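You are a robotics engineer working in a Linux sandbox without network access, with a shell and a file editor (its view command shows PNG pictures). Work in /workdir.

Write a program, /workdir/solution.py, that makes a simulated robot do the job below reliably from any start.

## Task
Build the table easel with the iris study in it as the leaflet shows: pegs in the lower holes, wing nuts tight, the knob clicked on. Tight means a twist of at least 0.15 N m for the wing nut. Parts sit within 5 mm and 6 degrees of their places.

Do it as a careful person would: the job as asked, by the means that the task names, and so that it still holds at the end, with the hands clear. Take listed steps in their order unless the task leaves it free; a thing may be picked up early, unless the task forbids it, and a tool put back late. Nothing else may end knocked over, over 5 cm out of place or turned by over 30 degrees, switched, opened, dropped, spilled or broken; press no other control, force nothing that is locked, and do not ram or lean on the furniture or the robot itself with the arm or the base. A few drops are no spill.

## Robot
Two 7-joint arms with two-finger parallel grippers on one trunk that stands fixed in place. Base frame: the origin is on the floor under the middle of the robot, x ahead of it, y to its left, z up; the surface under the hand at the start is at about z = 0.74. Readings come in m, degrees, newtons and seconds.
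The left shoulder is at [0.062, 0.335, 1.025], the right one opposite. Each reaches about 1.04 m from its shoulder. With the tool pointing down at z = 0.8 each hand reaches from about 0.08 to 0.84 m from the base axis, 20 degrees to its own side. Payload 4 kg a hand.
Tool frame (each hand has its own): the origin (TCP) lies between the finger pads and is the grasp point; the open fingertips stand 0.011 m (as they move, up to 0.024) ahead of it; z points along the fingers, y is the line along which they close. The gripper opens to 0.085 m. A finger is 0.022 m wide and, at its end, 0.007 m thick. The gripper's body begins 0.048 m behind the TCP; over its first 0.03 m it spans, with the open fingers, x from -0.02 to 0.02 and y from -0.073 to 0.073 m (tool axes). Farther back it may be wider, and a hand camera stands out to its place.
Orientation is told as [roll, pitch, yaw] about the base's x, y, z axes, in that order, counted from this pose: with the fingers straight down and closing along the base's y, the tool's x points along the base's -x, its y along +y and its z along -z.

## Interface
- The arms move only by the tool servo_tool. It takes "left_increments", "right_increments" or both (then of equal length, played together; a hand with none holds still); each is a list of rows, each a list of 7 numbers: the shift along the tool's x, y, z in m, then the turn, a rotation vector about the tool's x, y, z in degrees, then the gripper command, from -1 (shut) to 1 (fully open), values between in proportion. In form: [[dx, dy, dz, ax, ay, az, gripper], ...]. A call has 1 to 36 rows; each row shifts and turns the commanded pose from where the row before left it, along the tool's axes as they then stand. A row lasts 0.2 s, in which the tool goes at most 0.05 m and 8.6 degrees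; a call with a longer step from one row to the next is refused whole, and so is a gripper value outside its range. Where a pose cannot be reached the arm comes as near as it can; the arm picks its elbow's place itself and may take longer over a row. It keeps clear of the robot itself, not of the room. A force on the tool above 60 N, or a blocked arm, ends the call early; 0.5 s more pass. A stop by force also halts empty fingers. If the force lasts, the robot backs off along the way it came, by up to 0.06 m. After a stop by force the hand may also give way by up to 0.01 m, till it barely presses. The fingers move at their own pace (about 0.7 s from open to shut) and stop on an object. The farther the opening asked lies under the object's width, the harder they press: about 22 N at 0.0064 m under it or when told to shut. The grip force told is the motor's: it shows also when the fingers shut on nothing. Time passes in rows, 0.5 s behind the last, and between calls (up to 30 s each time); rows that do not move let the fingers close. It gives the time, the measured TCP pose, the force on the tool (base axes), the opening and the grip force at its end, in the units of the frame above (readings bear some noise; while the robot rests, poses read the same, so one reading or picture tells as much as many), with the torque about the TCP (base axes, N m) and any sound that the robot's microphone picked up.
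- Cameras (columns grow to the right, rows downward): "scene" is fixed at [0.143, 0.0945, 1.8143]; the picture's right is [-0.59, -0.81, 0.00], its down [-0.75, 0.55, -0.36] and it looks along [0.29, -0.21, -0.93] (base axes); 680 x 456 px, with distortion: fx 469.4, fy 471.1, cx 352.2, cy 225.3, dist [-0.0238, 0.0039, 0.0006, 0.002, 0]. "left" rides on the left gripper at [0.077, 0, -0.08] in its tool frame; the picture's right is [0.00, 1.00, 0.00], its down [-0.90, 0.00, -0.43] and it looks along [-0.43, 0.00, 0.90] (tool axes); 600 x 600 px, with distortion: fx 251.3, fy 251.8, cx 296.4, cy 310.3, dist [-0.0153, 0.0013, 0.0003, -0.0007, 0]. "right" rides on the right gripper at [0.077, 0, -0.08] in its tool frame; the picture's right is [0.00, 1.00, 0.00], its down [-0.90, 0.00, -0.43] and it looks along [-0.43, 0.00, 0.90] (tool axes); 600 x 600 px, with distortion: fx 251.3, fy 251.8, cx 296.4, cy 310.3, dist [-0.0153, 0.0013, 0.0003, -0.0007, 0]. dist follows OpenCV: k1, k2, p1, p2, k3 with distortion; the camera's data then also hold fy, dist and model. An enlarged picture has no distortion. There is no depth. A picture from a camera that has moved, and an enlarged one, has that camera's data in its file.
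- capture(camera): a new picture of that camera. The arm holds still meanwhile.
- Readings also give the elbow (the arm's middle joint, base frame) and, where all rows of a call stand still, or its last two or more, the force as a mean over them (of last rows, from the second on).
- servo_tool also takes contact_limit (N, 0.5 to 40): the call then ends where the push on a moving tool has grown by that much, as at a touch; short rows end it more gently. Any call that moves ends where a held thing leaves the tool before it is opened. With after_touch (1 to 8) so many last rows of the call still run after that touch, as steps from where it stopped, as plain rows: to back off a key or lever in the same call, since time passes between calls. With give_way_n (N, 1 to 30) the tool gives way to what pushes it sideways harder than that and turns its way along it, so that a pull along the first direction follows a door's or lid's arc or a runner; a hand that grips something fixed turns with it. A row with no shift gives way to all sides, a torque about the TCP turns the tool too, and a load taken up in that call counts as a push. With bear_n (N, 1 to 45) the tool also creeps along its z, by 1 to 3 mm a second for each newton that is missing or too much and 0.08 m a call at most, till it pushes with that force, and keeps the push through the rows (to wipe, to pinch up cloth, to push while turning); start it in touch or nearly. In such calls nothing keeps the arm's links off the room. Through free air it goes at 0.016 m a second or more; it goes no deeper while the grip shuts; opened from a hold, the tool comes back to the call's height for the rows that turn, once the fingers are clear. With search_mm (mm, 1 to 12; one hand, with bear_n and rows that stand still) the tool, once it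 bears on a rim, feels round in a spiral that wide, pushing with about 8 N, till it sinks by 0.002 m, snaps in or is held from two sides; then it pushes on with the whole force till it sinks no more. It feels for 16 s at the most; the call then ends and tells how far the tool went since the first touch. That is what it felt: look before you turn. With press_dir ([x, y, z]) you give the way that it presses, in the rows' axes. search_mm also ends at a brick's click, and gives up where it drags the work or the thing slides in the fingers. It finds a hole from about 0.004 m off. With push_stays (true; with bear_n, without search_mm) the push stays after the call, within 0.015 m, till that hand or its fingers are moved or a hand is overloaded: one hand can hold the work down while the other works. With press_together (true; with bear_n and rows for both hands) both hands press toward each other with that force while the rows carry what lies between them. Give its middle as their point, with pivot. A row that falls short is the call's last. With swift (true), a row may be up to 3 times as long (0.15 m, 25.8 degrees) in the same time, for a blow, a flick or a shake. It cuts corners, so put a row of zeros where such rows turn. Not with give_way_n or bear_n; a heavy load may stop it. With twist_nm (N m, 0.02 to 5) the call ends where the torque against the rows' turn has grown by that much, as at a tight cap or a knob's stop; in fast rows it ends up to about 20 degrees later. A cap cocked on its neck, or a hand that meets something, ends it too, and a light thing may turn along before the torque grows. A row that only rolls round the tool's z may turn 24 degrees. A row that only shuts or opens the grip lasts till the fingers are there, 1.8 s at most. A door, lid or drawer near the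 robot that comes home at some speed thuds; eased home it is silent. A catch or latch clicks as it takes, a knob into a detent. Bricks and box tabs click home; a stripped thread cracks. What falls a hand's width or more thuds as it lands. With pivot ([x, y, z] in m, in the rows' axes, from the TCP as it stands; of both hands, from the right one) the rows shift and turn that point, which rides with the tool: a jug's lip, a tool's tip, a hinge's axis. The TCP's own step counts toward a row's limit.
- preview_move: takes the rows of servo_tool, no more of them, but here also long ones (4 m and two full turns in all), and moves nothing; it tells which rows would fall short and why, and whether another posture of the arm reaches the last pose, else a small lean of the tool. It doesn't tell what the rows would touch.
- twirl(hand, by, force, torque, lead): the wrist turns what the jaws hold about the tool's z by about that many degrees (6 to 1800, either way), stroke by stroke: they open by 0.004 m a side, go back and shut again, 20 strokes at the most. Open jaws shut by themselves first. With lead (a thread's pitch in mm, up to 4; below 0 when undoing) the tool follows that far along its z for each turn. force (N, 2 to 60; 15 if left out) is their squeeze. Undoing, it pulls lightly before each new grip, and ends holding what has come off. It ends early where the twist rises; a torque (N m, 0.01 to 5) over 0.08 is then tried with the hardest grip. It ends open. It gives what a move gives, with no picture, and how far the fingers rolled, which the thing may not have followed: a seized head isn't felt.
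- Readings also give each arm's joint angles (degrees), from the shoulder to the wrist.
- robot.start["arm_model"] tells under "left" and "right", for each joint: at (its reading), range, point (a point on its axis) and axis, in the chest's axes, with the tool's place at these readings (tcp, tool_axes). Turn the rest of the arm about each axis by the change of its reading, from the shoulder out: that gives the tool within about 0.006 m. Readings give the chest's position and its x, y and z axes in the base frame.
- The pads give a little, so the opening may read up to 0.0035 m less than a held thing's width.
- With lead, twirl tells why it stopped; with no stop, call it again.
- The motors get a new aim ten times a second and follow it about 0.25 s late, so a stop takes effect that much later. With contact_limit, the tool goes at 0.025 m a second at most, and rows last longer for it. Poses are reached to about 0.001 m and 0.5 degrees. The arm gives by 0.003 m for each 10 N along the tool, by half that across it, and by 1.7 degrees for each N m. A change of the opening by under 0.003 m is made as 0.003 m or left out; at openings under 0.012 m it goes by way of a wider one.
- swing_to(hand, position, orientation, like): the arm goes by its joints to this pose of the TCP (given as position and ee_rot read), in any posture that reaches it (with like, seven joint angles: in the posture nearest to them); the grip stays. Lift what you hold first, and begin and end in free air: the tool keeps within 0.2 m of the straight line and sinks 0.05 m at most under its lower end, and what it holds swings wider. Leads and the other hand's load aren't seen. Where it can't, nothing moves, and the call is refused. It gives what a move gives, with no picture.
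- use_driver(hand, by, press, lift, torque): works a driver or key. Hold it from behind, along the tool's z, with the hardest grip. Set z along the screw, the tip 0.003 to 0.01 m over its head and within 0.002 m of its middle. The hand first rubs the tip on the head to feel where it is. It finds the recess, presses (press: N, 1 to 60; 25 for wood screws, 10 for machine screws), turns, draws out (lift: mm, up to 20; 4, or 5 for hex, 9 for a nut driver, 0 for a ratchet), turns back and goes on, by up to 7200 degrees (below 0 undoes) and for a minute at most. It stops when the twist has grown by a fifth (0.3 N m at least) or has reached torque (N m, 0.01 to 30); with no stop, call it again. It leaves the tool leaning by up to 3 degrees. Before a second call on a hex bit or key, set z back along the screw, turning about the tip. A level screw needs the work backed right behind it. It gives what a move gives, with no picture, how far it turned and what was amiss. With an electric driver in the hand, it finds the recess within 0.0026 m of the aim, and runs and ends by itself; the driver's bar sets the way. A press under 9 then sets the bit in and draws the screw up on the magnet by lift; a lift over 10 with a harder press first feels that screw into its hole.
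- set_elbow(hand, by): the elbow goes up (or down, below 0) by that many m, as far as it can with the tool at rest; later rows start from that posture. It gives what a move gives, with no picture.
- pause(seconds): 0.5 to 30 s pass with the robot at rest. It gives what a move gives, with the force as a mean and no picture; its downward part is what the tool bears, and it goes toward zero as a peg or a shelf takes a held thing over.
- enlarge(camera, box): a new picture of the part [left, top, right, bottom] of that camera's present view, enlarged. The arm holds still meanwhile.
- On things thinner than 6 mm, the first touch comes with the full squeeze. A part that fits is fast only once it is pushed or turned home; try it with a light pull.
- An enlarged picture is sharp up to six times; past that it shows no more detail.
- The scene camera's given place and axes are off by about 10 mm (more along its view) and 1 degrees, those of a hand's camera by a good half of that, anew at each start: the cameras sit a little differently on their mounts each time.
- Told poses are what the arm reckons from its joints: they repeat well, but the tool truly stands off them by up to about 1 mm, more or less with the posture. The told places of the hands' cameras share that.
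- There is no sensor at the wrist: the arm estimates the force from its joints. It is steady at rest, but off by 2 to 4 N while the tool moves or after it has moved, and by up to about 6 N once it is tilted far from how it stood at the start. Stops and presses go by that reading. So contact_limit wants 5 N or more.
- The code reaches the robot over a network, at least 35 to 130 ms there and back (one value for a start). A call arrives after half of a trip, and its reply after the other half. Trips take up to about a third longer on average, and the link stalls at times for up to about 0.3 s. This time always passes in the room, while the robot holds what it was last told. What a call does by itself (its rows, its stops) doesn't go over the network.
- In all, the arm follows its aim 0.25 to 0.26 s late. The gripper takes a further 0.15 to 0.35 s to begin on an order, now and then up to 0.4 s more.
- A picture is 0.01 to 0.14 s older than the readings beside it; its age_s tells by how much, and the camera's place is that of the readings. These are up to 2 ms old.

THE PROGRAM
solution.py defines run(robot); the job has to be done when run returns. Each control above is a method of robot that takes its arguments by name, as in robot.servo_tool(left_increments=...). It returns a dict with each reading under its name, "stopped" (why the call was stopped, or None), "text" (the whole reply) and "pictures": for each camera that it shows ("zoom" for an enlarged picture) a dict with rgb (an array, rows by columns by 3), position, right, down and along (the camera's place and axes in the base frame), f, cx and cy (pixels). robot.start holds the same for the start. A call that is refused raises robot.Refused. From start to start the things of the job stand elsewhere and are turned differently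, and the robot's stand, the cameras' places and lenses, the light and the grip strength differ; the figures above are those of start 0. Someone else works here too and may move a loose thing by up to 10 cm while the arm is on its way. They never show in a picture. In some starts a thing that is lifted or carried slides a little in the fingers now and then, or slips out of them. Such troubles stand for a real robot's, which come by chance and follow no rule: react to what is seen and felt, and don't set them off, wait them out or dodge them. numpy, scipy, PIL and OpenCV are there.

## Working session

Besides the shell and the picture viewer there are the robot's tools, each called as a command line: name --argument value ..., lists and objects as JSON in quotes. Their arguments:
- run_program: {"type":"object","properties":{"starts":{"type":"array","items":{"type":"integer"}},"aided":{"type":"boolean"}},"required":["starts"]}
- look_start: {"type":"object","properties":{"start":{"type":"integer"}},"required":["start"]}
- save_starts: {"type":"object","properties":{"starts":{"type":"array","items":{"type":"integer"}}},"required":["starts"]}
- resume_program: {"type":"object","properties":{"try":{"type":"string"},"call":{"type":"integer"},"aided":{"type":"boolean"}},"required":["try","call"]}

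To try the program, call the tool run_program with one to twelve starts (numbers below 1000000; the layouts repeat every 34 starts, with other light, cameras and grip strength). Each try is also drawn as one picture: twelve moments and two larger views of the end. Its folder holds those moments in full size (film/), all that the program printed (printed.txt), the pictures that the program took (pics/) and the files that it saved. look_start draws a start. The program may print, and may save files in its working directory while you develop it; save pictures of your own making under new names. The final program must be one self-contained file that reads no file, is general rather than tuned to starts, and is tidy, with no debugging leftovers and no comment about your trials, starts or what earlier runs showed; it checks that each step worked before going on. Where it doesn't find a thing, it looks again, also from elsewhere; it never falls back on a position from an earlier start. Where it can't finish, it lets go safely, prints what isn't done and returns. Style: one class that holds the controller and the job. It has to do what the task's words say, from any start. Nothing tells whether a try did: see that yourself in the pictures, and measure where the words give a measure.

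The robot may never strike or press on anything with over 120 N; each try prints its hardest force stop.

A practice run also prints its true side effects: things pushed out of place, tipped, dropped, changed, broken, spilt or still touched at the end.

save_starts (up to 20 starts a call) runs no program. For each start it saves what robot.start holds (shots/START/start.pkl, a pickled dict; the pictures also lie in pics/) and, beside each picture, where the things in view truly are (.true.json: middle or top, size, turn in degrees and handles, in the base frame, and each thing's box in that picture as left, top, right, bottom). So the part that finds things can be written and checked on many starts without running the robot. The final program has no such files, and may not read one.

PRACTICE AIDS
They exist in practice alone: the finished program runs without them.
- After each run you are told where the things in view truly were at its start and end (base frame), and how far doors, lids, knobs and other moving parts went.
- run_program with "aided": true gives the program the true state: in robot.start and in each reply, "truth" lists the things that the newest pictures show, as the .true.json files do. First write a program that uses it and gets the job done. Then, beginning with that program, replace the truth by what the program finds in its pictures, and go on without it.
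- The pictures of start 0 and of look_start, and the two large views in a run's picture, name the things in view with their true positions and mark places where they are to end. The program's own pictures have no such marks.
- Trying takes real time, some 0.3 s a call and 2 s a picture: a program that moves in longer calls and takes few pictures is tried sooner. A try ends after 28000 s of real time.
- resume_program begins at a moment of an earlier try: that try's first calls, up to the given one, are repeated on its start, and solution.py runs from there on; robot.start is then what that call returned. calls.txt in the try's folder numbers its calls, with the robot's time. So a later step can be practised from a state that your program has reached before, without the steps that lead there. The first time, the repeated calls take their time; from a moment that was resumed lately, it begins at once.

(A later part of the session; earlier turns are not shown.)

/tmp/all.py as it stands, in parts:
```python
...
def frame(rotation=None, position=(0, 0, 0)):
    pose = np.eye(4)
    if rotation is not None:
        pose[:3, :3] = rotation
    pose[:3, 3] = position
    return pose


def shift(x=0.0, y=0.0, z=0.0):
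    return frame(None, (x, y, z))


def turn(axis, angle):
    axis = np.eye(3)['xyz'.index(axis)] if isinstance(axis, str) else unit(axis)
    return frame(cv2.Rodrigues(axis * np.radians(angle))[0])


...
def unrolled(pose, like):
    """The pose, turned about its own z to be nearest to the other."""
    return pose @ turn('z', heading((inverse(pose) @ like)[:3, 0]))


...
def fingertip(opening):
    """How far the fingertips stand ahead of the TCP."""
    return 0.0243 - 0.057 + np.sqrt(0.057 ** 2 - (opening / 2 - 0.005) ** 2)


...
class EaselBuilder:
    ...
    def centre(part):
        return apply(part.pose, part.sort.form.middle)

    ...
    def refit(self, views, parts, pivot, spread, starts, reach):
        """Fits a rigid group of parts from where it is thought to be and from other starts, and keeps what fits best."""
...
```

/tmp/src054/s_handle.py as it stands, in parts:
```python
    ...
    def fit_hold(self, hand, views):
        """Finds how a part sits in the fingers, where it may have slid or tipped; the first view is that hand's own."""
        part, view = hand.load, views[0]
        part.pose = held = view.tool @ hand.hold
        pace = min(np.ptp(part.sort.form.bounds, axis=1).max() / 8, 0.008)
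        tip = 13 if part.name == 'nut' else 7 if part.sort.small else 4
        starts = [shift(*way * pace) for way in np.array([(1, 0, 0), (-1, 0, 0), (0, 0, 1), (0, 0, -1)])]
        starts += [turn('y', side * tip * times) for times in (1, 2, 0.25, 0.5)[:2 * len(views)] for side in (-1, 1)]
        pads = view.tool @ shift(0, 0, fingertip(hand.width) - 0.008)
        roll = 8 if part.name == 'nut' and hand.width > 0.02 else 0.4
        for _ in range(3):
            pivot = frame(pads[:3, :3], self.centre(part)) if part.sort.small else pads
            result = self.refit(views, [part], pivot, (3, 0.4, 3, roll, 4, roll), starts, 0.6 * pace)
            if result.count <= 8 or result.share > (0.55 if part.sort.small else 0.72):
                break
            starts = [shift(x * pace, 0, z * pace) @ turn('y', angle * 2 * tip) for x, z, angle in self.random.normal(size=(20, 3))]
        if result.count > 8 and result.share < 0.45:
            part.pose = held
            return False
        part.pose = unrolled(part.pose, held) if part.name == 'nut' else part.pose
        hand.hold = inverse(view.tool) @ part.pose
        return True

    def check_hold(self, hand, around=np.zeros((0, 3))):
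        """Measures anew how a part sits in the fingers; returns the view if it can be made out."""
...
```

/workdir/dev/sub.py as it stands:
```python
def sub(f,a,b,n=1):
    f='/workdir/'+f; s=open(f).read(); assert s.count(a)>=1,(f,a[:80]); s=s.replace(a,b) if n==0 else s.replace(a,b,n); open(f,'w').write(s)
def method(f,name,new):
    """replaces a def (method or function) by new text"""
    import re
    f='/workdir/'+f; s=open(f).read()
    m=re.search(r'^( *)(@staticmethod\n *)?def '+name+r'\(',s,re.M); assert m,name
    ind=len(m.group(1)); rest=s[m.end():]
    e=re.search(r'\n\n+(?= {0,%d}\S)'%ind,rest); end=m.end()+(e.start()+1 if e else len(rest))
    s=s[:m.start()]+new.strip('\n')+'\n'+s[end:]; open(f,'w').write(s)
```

View /tmp/m.jpg

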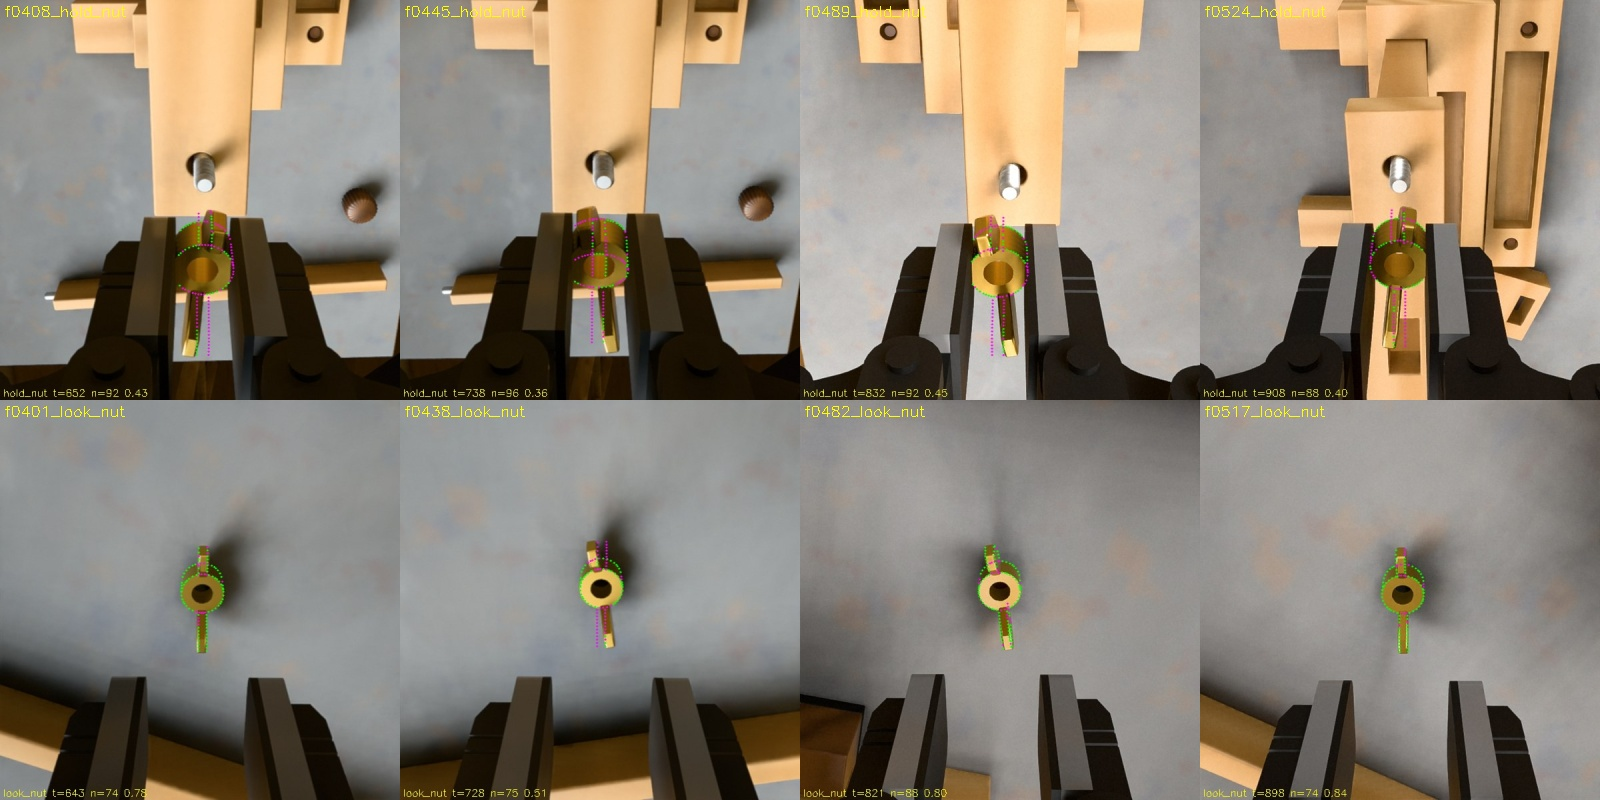

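```bash
cd /workdir; cat > /tmp/e1.py <<'EOF'
exec(open('/workdir/dev/sub.py').read())
sub('src/s_handle.py', """        pads = view.tool @ shift(0, 0, fingertip(hand.width) - 0.008)
        roll = 8 if part.name == 'nut' and hand.width > 0.02 else 0.4
        for _ in range(3):
            pivot = frame(pads[:3, :3], self.centre(part)) if part.sort.small else pads
            result = self.refit(views, [part], pivot, (3, 0.4, 3, roll, 4, roll), starts, 0.6 * pace)
            if result.count <= 8 or result.share > (0.55 if part.sort.small else 0.72):
                break
            starts = [shift(x * pace, 0, z * pace) @ turn('y', angle * 2 * tip) for x, z, angle in self.random.normal(size=(20, 3))]
        if result.count > 8 and result.share < 0.45:
            part.pose = held
            return False
        part.pose = unrolled(part.pose, held) if part.name == 'nut' else part.pose
""", """        pads = view.tool @ shift(0, 0, fingertip(hand.width) - 0.008)
        roll = 8 if part.name == 'nut' and hand.width > 0.02 else 0.4
        spin = 10 if part.name == 'nut' and 0.011 < hand.width < 0.02 else 0
        starts += [turn('z', side * spin) for side in (-1, 1) if spin]
        for _ in range(3):
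            pivot = frame(pads[:3, :3], self.centre(part)) if part.sort.small else pads
            result = self.refit(views, [part], pivot, (3, 0.4, 3, roll, 4, max(roll, spin / 2)), starts, 0.6 * pace)
            if result.count <= 8 or result.share > (0.55 if part.sort.small else 0.72):
                break
            starts = [shift(x * pace, 0, z * pace) @ turn('y', a * 2 * tip) @ turn('z', b * spin)
                      for x, z, a, b in self.random.normal(size=(20, 4))]
        if result.count > 8 and result.share < 0.45:
            part.pose = held
            return False
        part.pose = unrolled(part.pose, held) if part.name == 'nut' and not spin else part.pose
""")
EOF
python3 /tmp/e1.py; grep -n "^With" runs/054_start95/printed.txt | head; grep -n -B14 -A12 -m1 "^With" runs/054_start95/printed.txt | cut -c1-330
```

```text
24:With 0 parts in place: the sole is not where it was.
57:With 0 parts in place: the nut is not where it was.
84:With 0 parts in place: the foot is not where it was.
308:With 10 parts in place: the nut did not come between the fingers.
459:With 11 parts in place: the nut is not to be found.
498:With 11 parts in place: the nut is not to be found.
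537:With 11 parts in place: the nut is not to be found.
10-[39 #19]   LOSE peg sight_in
11-[39 #19]   LOSE trough sight_in
12-[39 #19]   LOSE mast sight_in
13-[39 #19]   LOSE study sight_in
14-[39 #19]   LOSE knob sight_in
15-[39 #19]   PIN table [0.84 0.84 0.   0.   0.62 1.29 1.48 1.44 0.  ] True
16-[39 #19]   detect scene 0.75 [('sole', [0.636, -0.12, 0.754]), ('foot', [0.544, 0.026, 0.766]), ('foot', [0.775, -0.201, 0.766]), ('upright', [0.485, 0.04, 0.749]), ('upright', [0.808, -0.235, 0.749]), ('peg', [0.572, -0.165, 0.747]), ('peg', [0.48, -0.076, 0.747]), ('trough', [0.498, 0.18, 0.748]), ('ledge', [0.864, -0.287, 
17-[39 #19]   detect left 0.75 [('knob', [0.516, -0.163, 0.748])] cpu 1.88
18-[39 #19] calibrate 7608 0.92 0.91
19-[39 #19] survey done; missing [] mounts [ 0.92  2.42 -5.4   0.32  0.43 -0.33] [-2.26 -6.15  6.47  0.09  0.07  0.47]
20-[39 #19] site [ 0.64 -0.2 ] -45.0 done 0 cpu 17.0
21-[39 #19] PLAN 0 foot right stage 1.27 w 30 (0.777,-0.199,0.783) tilt 15 dir 48 camup -0.3 | (0.419,-0.099,0.783) tilt 15 dir 130 camup -0.3 cpu 2.5
22-[72 #21]   look foot mark 0.96 True share 0.98 scores [117, 40, -40, -41] up [-0.  0.  1.] moved [-0.1   0.44] 0.05 true 
23-[72 #21]   LOSE sole verify
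24:With 0 parts in place: the sole is not where it was.
25-[72 #22]   detect right 0.72 [] cpu 0.48
26-[80 #24]   detect scene 0.72 [] cpu 1.83
27-[91 #29]   detect right 0.72 [('sole', [0.635, -0.12, 0.754])] cpu 1.54
28-[91 #29] PLAN 0 foot right stage 1.27 w 30 (0.777,-0.199,0.780) tilt 15 dir 48 camup 0.3 | (0.419,-0.099,0.780) tilt 15 dir 130 camup 0.3 cpu 0.59
29-[95 #31]   look foot mark 0.94 True share 0.95 scores [103, 30, -13, -17] up [-0.  0.  1.] moved [-0.42  0.1 ] 0.04 true 
30-[95 #31]   verify right 
31-[95 #32]   verify scene sole 0.67, foot 0.94, foot 0.89, upright 0.93, (upright 1.00), peg 0.76, peg 0.77, trough 0.96, (ledge 0.00), (rail 0.00), nut 0.79, nut 0.74, mast 0.96, study 0.88, clamp 0.88, (knob 1.00)
32-[106 #37]     swing 3 right [ -4.  64. -34.  45.  23.  64.  31.] -> [  8.  20. -22.  67.  -8.  97. 100.] off [-1. -0. -1.  0.  0. -0. -0.] load
33-[108 #39]   hold True 228 0.84 slid [ 0.63 -0.05 -0.16] [0.13 0.34 0.11] true 
34-[112 #41]     call servo_tool ['push', 'push'] F [-0.6  1.2  0. ] stopped in row 4 (right hand): the force on the tool changed by as muc [] []
35-[115 #44]   look foot mark 0.94 True share 0.95 scores [104, 30, -6, -27] up [0. 0. 1.] moved [-0.58 -0.23] 0.04 true 
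36-[115 #44]   verify right 
```

```bash
cd /workdir; cat dev/proptest.py | head -60; cat dev/picmap.py; cat dev/oracle.py | head -90; grep -n "def foreground" -A26 src/e_find.py
```

```text
import os
exec(open('/workdir/dev/load.py').read())
from PIL import Image
def view_of(b,f):
    d=json.load(open(f[:-4]+'.json')); d['rgb']=np.array(Image.open(f).convert('RGB'))
    v=make_view(d,'x')
    if np.linalg.norm(v.told[:3,3]-b.scene.told[:3,3])<.01: v.hand=None; v.pose=v.told@b.scene_mount; return v
    return v
def hand_view(b,f,hand):
    v=view_of(b,f); v.hand=hand; v.pose=v.told@hand.mount; v.tool=v.told@inverse(hand.camera); v.blockers=[(hand_boxes(.085)[:9],v.tool,0.)]; return v
def views_of(b,run,c0,c1):
    import re
    calls=[l.split() for l in open(f'/workdir/runs/{run}/calls.txt') if l[0].isdigit()]
    shots=[c for c in calls if c[3] in('enlarge','capture')]
    pics=sorted((f for f in glob.glob(f'/workdir/runs/{run}/pics/*.png') if not f.split('/')[-1].startswith('000_')),key=lambda f:int(re.search(r'pics/(\d+)',f)[1]))
    out=[]
    for c,p in zip(shots,pics):
        if c0<=int(c[0])<=c1:
            t=' '.join(c)
            out.append((int(c[0]),p,t))
    return out
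def auto_view(b,f):
    v=view_of(b,f)
    if hasattr(v,'hand'): return v
    best=None
    for h in b.hands:
        v=hand_view(b,f,h); tot=0
        for p in b.loose():
            if not p.sort.small:
                s=edge_samples(v,p.sort.form,p.pose)
                if len(s.uv)>5: off,st=edge_matches(v,s,2); tot+=((np.abs(off)<1.5)&(st>0)).any(1).sum()
        if best is None or tot>best[0]: best=tot,v
    return best[1]
CASES=[('047_start24','drop131',97,104,'trough',(.47,.09,.76)),('047_start30','drop66',31,42,'ledge',(.89,-.19,.76)),('047_start31','drop182',148,157,'foot',(.57,.23,.76)),('047_start32','drop222',189,198,'foot',(.46,-.05,.76)),('048_start64','state29',30,42,'foot',(.63,.19,.76)),('047_start32','drop339',305,315,'upright',(.49,0,.76)),('047_start32','drop606',573,584,'upright',(.48,-.3,.76)),('048_start71','state1057',992,997,'study',(.5,-.1,.9))]
if __name__=='__main__':
  for k in map(int,sys.argv[1].split(',')):
    run,st,c0,c1,name,near=CASES[k]
    b=EaselBuilder(FakeRobot(int(run.split('start')[1])%34)); load_state(b,f'/workdir/runs/{run}/{st}.pkl')
    shots=views_of(b,run,c0,c1); print([(c,p[-14:]) for c,p,t in shots])
    views=[auto_view(b,p) for c,p,t in shots][:4]
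    if k==5:
        f=next(p for p in b.missing() if p.name=='foot'); f.pose=shift(.444,-.0103,.755)@turn('z',float(os.environ.get('Y',-63)))@turn('y',-90)@shift(*-f.sort.form.middle)
    part=min((p for p in b.parts[b.done:] if p.name==name),key=lambda p:.05 if p.pose is None else np.linalg.norm(b.centre(p)-near))
    part.pose=None; views=views[::-1]
    t=time.time(); b.find_propped(part,views); print('time',time.time()-t)
    if part.pose is None: print('NONE'); continue
    g=b.rated(name,part.pose,views,without=part); best=part.pose
    print('  ',b.centre(g),g.pose[2,:3],round(g.mark,2),round(g.share,2),round(g.score),is_propped(g.sort,g.pose))
    ims=[]
    for v in views:
        im=draw_fit(v,[(part.sort.form,best,[])]); u=project(v,apply(best,part.sort.form.middle)).astype(int); r=int(.13*v.f/np.linalg.norm(best[:3,3]-v.pose[:3,3]))
        ims.append(cv2.warpAffine(im,np.array([[170/r,0,170-u[0]*170/r],[0,170/r,170-u[1]*170/r]]),(340,340)))
    cv2.imwrite(f'/tmp/prop{k}.png',np.hstack(ims+[np.zeros_like(ims[0])]*(4-len(ims))))
import sys,glob,re
run=sys.argv[1]; lo,hi=int(sys.argv[2]),int(sys.argv[3])
calls=[l.split() for l in open(f'/workdir/runs/{run}/calls.txt') if l[0].isdigit()]
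shots=[c for c in calls if c[3] in('enlarge','capture')]
pics=sorted((f for f in glob.glob(f'/workdir/runs/{run}/pics/*.png') if not f.split('/')[-1].startswith('000_')),key=lambda f:int(re.search(r'pics/(\d+)',f)[1]))
print(len(shots),len(pics),file=sys.stderr)
for c,p in zip(shots,pics):
    if lo<=int(c[0])<=hi: print(p,end=' '); print(c,p[-14:],file=sys.stderr)
exec(open('/workdir/dev/load.py').read())
import traceback
pinned=lambda *a: 0
class Kin(FakeRobot):
    def __init__(s,n):
        super().__init__(n); s.r={k:v for k,v in s.start.items() if k!='pictures'}; s.r['text']=''; s.r['stopped']=None
        s.arm={h:make_arm(s.start['arm_model'][h],np.array(s.start['chest position'])) for h in('left','right')}
        s.T={h:pose_from_reading(s.r[h+'_position'],s.r[h+'_ee_rot']) for h in s.arm}; s.width=0; s.rolled=0; s.t=0; s.swings=0; s.short=0; s.calls=0
    def out(s,h):
        s.r[h+'_position']=s.T[h][:3,3].tolist(); s.r[h+'_ee_rot']=angles_of(s.T[h]); s.r['time']=s.t; s.calls+=1; return dict(s.r)
    def servo_tool(s,**a):
        h='left' if 'left_increments' in a else 'right'; rows=a[h+'_increments']; P=[]; assert 0<len(rows)<=36
        for r in rows:
            assert np.linalg.norm(r[:3])<=.05 and np.linalg.norm(r[3:6])<=(24 if not any(r[:5]) else 8.6) and abs(r[6])<=1,r
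            s.T[h]=s.T[h]@nudge([*r[:3],*np.radians(r[3:6])]); P.append(s.T[h]); s.t+=max(.2,np.linalg.norm(r[:3])/.025*('contact_limit' in a))
        s.t+=.7
        if not any(any(r[:5]) for r in rows): p=[np.array(s.r[h+'_joint angles'])+np.eye(7)[6]*s.arm[h].signs[6]*sum(r[5] for r in rows)]
        else: p=track(s.arm[h],np.array(s.r[h+'_joint angles']),P)
        if p is None:
            s.short+=1; print('      !! short',h,tdesc(P[-1]),np.round(s.r[h+'_joint angles']),[f.name for f in traceback.extract_stack()[-7:-3]])
            Q=postures(s.arm[h],P[-1][None])[0]; c=np.abs(np.nan_to_num(Q,nan=999)-s.r[h+'_joint angles']).max(1); q=Q[c.argmin()] if c.min()<500 else np.array(s.r[h+'_joint angles'])
        else: q=p[-1]
        s.r[h+'_joint angles']=q.tolist(); o=(rows[-1][6]+1)/2*.085
        s.r[h+'_opening']=max(o,s.width if h==s.wh else 0) if o or h==s.wh else s.r[h+'_opening']
        if abs(o-.017)<1e-6 and rows[0][5]>0: s.rolled+=sum(r[5] for r in rows)
        s.r[h+'_gripper_force']=max(0,(s.rolled-2000)/10)
        s.r['text']='heard: snap' if o==0 and not s.width else ''
        return s.out(h)
    wh=None
    def swing_to(s,hand,position,orientation,like):
        s.T[hand]=pose_from_reading(position,orientation); s.r[hand+'_joint angles']=like; s.t+=5; s.swings+=1; return s.out(hand)
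class Oracle(EaselBuilder):
    verbose=True
    def survey(s):
        T=true_parts(s.n)
        s.fixtures['unseen'] = placed(block((250, 1500), 3000, (0, 940))[None], np.eye(4))[0]
        for h in s.hands: h.rest=s.resting_place(h)
        s.scene.blockers=[(CHEST[None],np.eye(4),0.)]+[b for h in s.hands for b in as_blockers(s.arm_boxes(h),-.008)]
        ok=s.read_room(s.scene)
        for h in s.hands: s.park(h)
        del s.fixtures['unseen']
        for p in s.parts:
            i=next((i for i,t in enumerate(T) if t.name==p.name),None)
            if i is None: print('NO TRUTH',p.name); raise SystemExit
            p.pose=T.pop(i).pose; p.last=None
        s.fixtures['rack']=placed(RACK[None],s.parts[13].pose)[0]
    def picture(s,hand,points=None,margin=12): s.robot.t+=.2; return Record(tool=s.tool(hand) if hand else None,hand=hand)
    def look_over(s,h,p): return True
    def glance(s): pass
    def check_hold(s,h,around=None): return Record()
    def refit(s,*a): return Record(count=100,share=1)
    def measure(s,m,*a): s.meas+=1
    def is_seated(s,v): return True
    def see_from_above(s,h,p): return .202
    def review(s): s.unsure=None
    meas=0
    def pick(s,m):
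        s.log.append(f"{m.part.name}{'' if m.step else '>'}:{m.hand.name[0]}{m.cost:.1f}")
        if s.verbose: print(f'   t={s.robot.t:.0f}',m.part.name,m.hand.name,'seat' if m.step else 'stage',round(m.cost,2),tdesc(m.part.pose@m.tool),'|',tdesc(m.goal@m.tool),'cpu',round(time.time()-s.t0,1))
        s.robot.width=0; s.m=m; super().pick(m)
    def grip(s,m,o): s.m=m; return super().grip(m,o)
    def hand_over(s,m):
        m.giving.step=None; s.log.append(f'HAND{m.cost:.1f}'); super().hand_over(m)
        if s.verbose: print('   taker',tdesc(m.hand.aim),'lays',tdesc(m.goal@m.tool))
    def shove(s,m):
        s.log.append(f"{m.part.name}~:{m.hand.name[0]}{m.cost:.1f}")
        if s.verbose: print('   shove',m.part.name,m.hand.name,m.cost,tdesc(m.way[1]),tdesc(m.way[2]),'cpu',round(time.time()-s.t0,1))
        super().shove(m); m.part.pose=m.goal; m.part.last=None; s.ghosts=[]
    def set_jaws(s,h,o):
        if s.other(h).load is not None and o: return super().set_jaws(h,o)
        s.robot.wh=h.name; s.robot.width=s.m.width if sys._getframe(1).f_code.co_name=='grip' and o<s.m.width else 0
        super().set_jaws(h,o)
    def tighten(s,n): s.robot.rolled=0; super().tighten(n); s.robot.rolled=0
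    def peek(s,m):
        k=np.linalg.eigvalsh(s.insight(m,m.hand.aim)); n=s.meas; super().peek(m); s.log[-1]+='*'*(s.meas-n)
        if s.verbose: print('        insight',k.round(1).ravel(),'peeks',s.meas-n)
    def post_watch(s,m):
        dump_state(s,f'/tmp/mast{s.n}.pkl',m) if 0 else None
        t=time.time(); w=super().post_watch(m); p=apply(s.site,m.step.mates[0][1])
        if w: e=(w.aim@w.camera)[:3,3]-p; s.log.append(f'W{abs(unit(e)@m.hand.aim[:3,1]):.2f}/{np.linalg.norm(e):.2f}/{time.time()-t:.1f}s')
        else: s.log.append('NOWATCH')
        return w
    def peg_pusher(s,p,dip,ar):
        r=super().peg_pusher(p,dip,ar)
        if r and s.done>6: s.log.append(f'P{dip}')
        return r
    def disbelieve(s,p):
        if os.environ.get('DUMP'): dump_state(s,'/tmp/st.pkl')
        raise SystemExit(print('==',s.n,'NO WAY',p.name,s.centre(p),' '.join(s.log)))
    def rehearse(s,b):
30:def foreground(view, tone, covered, height):
31-    """From 0 where a pixel shows the bare table to 1 where it shows such stuff; NaN where it is covered."""
32-    tones = tone_map(view, tone, covered)
33-    width = int(0.1 * view.f / np.linalg.norm(on_plane(view, view.centre, height) - view.pose[:3, 3])) + 9
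34-    smooth = cv2.medianBlur(np.nan_to_num(tones, nan=9), 5)
35-    bare = np.minimum(ndimage.grey_opening(smooth, width), np.percentile(smooth, 15) + 0.3)
36-    return np.clip((tones - bare - 0.12) / 0.28, 0, 1)
37-
38-
39-def violet(view):
40-    """From 0 to 1, how much each pixel looks like an iris; NaN where it is covered."""
41-    if 'violet' not in view.maps:
42-        tones = np.log(cv2.GaussianBlur(view.image.astype(np.float32), (0, 0), 0.7) + 8) @ np.float32((0.5, -1, 0.5))
43-        tones = np.clip((tones - np.median(tones) - 0.06) / 0.15, 0, 1)
44-        view.maps['violet'] = np.where(silhouette(view, view.blockers), np.nan, tones)
45-    return view.maps['violet']
46-
47-
48-def look_up(view, image, seen):
49-    """The image's values at points that are given in the camera's frame; NaN outside of it."""
50-    uv = pixels(view, seen).astype(np.float32).reshape(-1, 2)
51-    rows = np.resize(uv, (len(uv) // 1000 + 1, 1000, 2))
52-    values = cv2.remap(np.asarray(image, np.float32), rows, None, cv2.INTER_NEAREST, borderValue=np.nan)
53-    return values.ravel()[:len(uv)].reshape(seen.shape[:-1])
54-
55-
56-def probes(points, sides):
```

```bash
cd /workdir; sed -n '44,100p' runs/054_start95/printed.txt | cut -c1-280; cat runs/054_start95/calls.txt | sed -n '52,75p' | cut -c1-160
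```

```text
[133 #58] PLAN 0 nut right stage 5.59 w 34 (0.540,-0.210,0.766) tilt 30 dir -111 camup -0.5 | (0.344,-0.025,0.768) tilt 28 dir 130 camup 0.5 cpu 0.35
[136 #60]   look nut mark 0.96 True share 0.94 scores [54, -14] up [0. 1. 0.] moved [0.5  0.79] 1.36 true 
[136 #60]   verify right 
[136 #61]   verify scene (sole 0.00), foot 0.89, (foot 0.00), upright 0.78, upright 0.88, (peg 0.00), (peg 0.00), trough 0.85, ledge 0.91, rail 0.98, (nut 0.00), (nut 0.00), mast 0.90, (study 0.91), clamp 0.97, (knob 0.00)
[149 #68]   hold True 208 0.81 slid [ 0.28 -0.17 -1.24] [ 0.09 -0.37  0.16] true 
[151 #69]     call servo_tool ['advance', 'lay', 'run_through'] F [ 0.4  0.5 12.9] None ['heard: thud'] []
[151 #69]     OFF ['advance', 'advance', 'lay', 'run_through'] 7.76 0.4 F [ 0.4  0.5 12.9] [ 10.8  44.  -23.6 109.9 -20.5  35.6 118.6] time: 150.6
[152 #70]     call servo_tool ['push', 'push'] F [ 0.4  1.8 -1.6] stopped in row 2 (right hand): the force on the tool changed by as muc [] []
[153 #71]     call servo_tool ['push', 'push'] F [ 0.2  1.9 -1.9] stopped in row 3 (right hand): the force on the tool changed by as muc [] []
[154 #72]     call servo_tool ['push', 'push'] F [ 0.2  2.  -2.6] stopped in row 2 (right hand): the force on the tool changed by as muc [] []
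[154 #72]   push lay left 22.77 F [ 0.2  2.  -2.6]
[157 #75]   look nut mark 0.22 True share 0.21 scores [-33, -31, -35, -35, -30, -32, -31, -14, -21, -32] up [ 0. -0.  1.] moved [1.12 1.18] 0.1 true 
[157 #75]   LOSE nut disbelieve
With 0 parts in place: the nut is not where it was.
[157 #76]   detect right 0.72 [] cpu 0.57
[161 #77]     swing 2 right [ 10.  35. -24. 108. -20.  45. 115.] -> [-48.  24. -52.  99.  -4.  66. 115.] off [ 0. -0.  0.  0. -0. -0.  0.] 
[164 #78]     swing 2 right [-48.  24. -52.  99.  -4.  66. 115.] -> [-105.   13.  -80.   90.   13.   88.  115.] off [ 1. -1.  2. -0. -1. -0.  2.] 
[164 #79]   detect scene 0.72 [] cpu 0.73
[171 #83]   detect left 0.72 [] cpu 0.83
[171 #83]   detect left 0.66 [] cpu 0.78
[176 #85]   detect scene 0.66 [] cpu 0.76
[176 #86]   detect scene 0.66 [] cpu 0.55
[176 #87]   detect scene 0.66 [] cpu 0.8
[176 #88]   detect scene 0.66 [] cpu 0.68
[176 #89]   detect scene 0.66 [] cpu 0.76
[176 #90]   detect scene 0.66 [] cpu 0.49
[176 #91]   detect scene 0.66 [] cpu 0.13
[176 #92]   detect scene 0.66 [] cpu 0.11
[184 #94]   detect left 0.66 [] cpu 0.79
[187 #96]   detect left 0.66 [] cpu 0.44
[190 #98]   detect left 0.66 [] cpu 0.39
[192 #100]   detect left 0.66 [] cpu 0.68
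[201 #104]   detect right 0.66 [] cpu 0.26
[203 #106]   detect right 0.66 [] cpu 0.85
[206 #108]   detect right 0.66 [] cpu 0.2
[209 #110]   detect right 0.66 [] cpu 0.21
[209 #110] PLAN 0 sole right seat 0.45 w 50 (0.634,-0.119,0.765) tilt 15 dir 136 camup -0.3 | (0.633,-0.198,0.765) tilt 15 dir 135 camup -0.3 cpu 0.11
[213 #112]   look sole mark 0.74 True share 0.94 scores [127, 51] up [-0.  0.  1.] moved [-0.22 -0.06] 0.22 true 
[213 #112]   verify right 
[213 #113]   LOSE foot verify
With 0 parts in place: the foot is not where it was.
[213 #114]   detect right 0.72 [] cpu 1.52
[220 #116]   detect scene 0.72 [('foot', [0.35, -0.031, 0.766])] cpu 2.04
[229 #120]   detect left 0.72 [] cpu 0.42
[229 #120]   detect left 0.66 [] cpu 0.42
[233 #122]   detect scene 0.66 [] cpu 0.6
[233 #123]   detect scene 0.66 [] cpu 0.66
[233 #124]   detect scene 0.66 [] cpu 0.54
[233 #125]   detect scene 0.66 [] cpu 0.68
[233 #126]   detect scene 0.66 [] cpu 0.62
[233 #127]   detect scene 0.66 [] cpu 0.56
[233 #128]   detect scene 0.66 [] cpu 0.13
[233 #129]   detect scene 0.66 [] cpu 0.11
[240 #130]     OFF ['look_around', 'bring', 'travel', 'run_through'] 3.07 0.36 F [-0.1  1.4  0.2] [ 11.7  37.5 -52.8  85.9  30.9  71.7  51.2] time: 240.4
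[240 #131]   detect left 0.66 [] cpu 0.52
[243 #133]   detect left 0.66 [] cpu 0.49
[247 #134]     swing 3 left [ 40.  62. -32.  24.  28.  97.   8.] -> [17. 32.  0. 80.  0. 68. 43.] off [ 0. -0.  1.  0. -0. -0.  0.] 
52 127.4 s servo_tool
53 127.4 s enlarge
54 128.7 s servo_tool
55 130.2 s servo_tool
56 131.3 s servo_tool
57 133.1 s servo_tool
58 133.1 s enlarge
59 135.8 s servo_tool
60 135.8 s enlarge
61 136.1 s enlarge
62 138.5 s servo_tool
63 140.4 s servo_tool
64 142.3 s servo_tool
65 143.2 s servo_tool
66 144.8 s servo_tool
67 148.6 s servo_tool
68 148.7 s enlarge
69 150.6 s servo_tool
70 151.6 s servo_tool
71 152.8 s servo_tool
72 153.8 s servo_tool
73 155.0 s servo_tool
74 156.7 s servo_tool
75 156.7 s enlarge
```

```bash
cd /workdir; sed -n 1,29p src/e_find.py; grep -n "def silhouette" -A22 src/c_vision.py; grep -n "def within" -A8 src/o_plan.py; grep -n "def obstacles" -A14 src/o_plan.py; grep -n "def on_plane" -A10 src/c_vision.py; grep -n "def plane_grid" -A6 src/*.py; cat dev/load.py | head -60
```

```text
# ---------------------------------------------------------------- finding things in a picture

TONES = {'light': 0.15, 'dark': -0.3, 'brass': 0.0, 'paper': 0.8}
BOARD = shape([block(420, (0, 3), (0, 297))])
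BOARD_LEAN = turn('x', -30)
BLOSSOMS = np.array([(-21.5, -6, 87), (4.5, -6, 115), (26.5, -6, 76)]) * MM


def silhouette(view, things):
    """The pixels that the things, each (boxes, pose, slack), cover."""
    mask = np.zeros(view.size[::-1], np.uint8)
    for boxes, pose, slack in things:
        for box in boxes:
            seen = apply(inverse(view.pose) @ pose, corners(np.linspace(box[:, 0] + slack, box[:, 1] - slack, 4, axis=1)))
            uv = np.clip(pixels(view, seen[seen[:, 2] > 0.01]), -1e4, 1e4)
            if len(uv) > 2:
                cv2.fillConvexPoly(mask, cv2.convexHull(uv.round().astype(np.int32)), 1)
    return mask > 0


def tone_map(view, tone, covered=()):
    """How much each pixel looks like this stuff rather than the grey table: its warmth and a share of its brightness."""
    image = cv2.GaussianBlur(view.image.astype(np.float32), (0, 0), 0.7) + 8
    tones = np.log(image[..., 0] / image[..., 2]) + TONES[tone] * np.log(image.mean(2))
    return np.where(silhouette(view, [*view.blockers, *covered]), np.nan, tones)


167:    def within(self, points):
168-        """How far points lie inside the table's edges."""
169-        local = apply(inverse(self.table.pose), points)
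170-        return np.min([local[..., 0], self.table.depth - local[..., 0], -local[..., 1]], 0)
171-
172-    def direct_move(self, part, step, picks, fixed):
173-        """The best move that takes a part straight to its seat."""
174-        moves = [self.cheapest(part, pick, self.seatings(pick.hand, step, fixed, pick.index), fixed) for pick in picks]
175-        move = min(filter(None, moves), key=lambda move: move.cost, default=None)
4:    def obstacles(self, without=None):
5-        parts = [hull_at(part.sort, part.pose) for part in self.parts if part is not without and part.pose is not None]
6-        return np.concatenate([*self.fixtures.values(), *self.ghosts, *parts])
7-
8-    def standing(self, number):
9-        """The obstacles that cannot be cleared away when the step of this number is due."""
10-        boxes = [*self.fixtures.values()] + [hull_at(KINDS[step.name], self.site @ step.seat) for step in LEAFLET[:number]]
11-        study = self.parts[STUDY]
12-        return np.concatenate(boxes + ([hull_at(study.sort, study.pose)] if number < STUDY and study.pose is not None else []))
13-
14-    def options(self, hand, sort, poses, index, fixed, leads=()):
15-        """Which of the grasps the hand can have on a part at the pose beside each, and at what cost.
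16-
17-        Without leads, the part goes straight up from the table and so does the empty hand. With them,
18-        it passes these offsets, and the empty hand may also draw back along the fingers.
28:def on_plane(view, uv, height):
29-    uv = np.asarray(uv, float)
30-    rays = np.concatenate([(uv - view.centre) / view.f, np.ones(uv.shape[:-1] + (1,))], -1) @ view.pose[:3, :3].T
31-    return view.pose[:3, 3] + rays * ((height - view.pose[2, 3]) / np.minimum(rays[..., 2:], -1e-6))
32-
33-
34-def hidden(points, eye, boxes, slack):
35-    """Whether any of the boxes, made smaller by slack, lies between each point and the eye."""
36-    if not len(boxes) or not len(points):
37-        return np.zeros(len(points), bool)
38-    way = eye - points
src/e_find.py:244:def plane_grid(middle, radius, pace):
src/e_find.py-245-    """A square of points round a point, at its height."""
src/e_find.py-246-    steps = np.arange(-int(radius / pace), int(radius / pace) + 1) * pace
src/e_find.py-247-    return middle + np.stack([*np.meshgrid(steps, steps, indexing='ij'), np.zeros((len(steps),) * 2)], -1)
src/e_find.py-248-
src/e_find.py-249-
src/e_find.py-250-def table_corner(view, middle, yaws, pace=0.005):
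import sys,pickle,time,glob,json
sys.path.insert(0,'/workdir/dev')
_src=''.join(open(f).read() for f in sorted(glob.glob('/workdir/src/[a-z]_*.py')))
open('/tmp/all.py','w').write(_src)
exec(compile(_src,'/tmp/all.py','exec'))
exec(open('/workdir/dev/aid.py').read())
np.set_printoptions(precision=4,suppress=True,linewidth=160)
```

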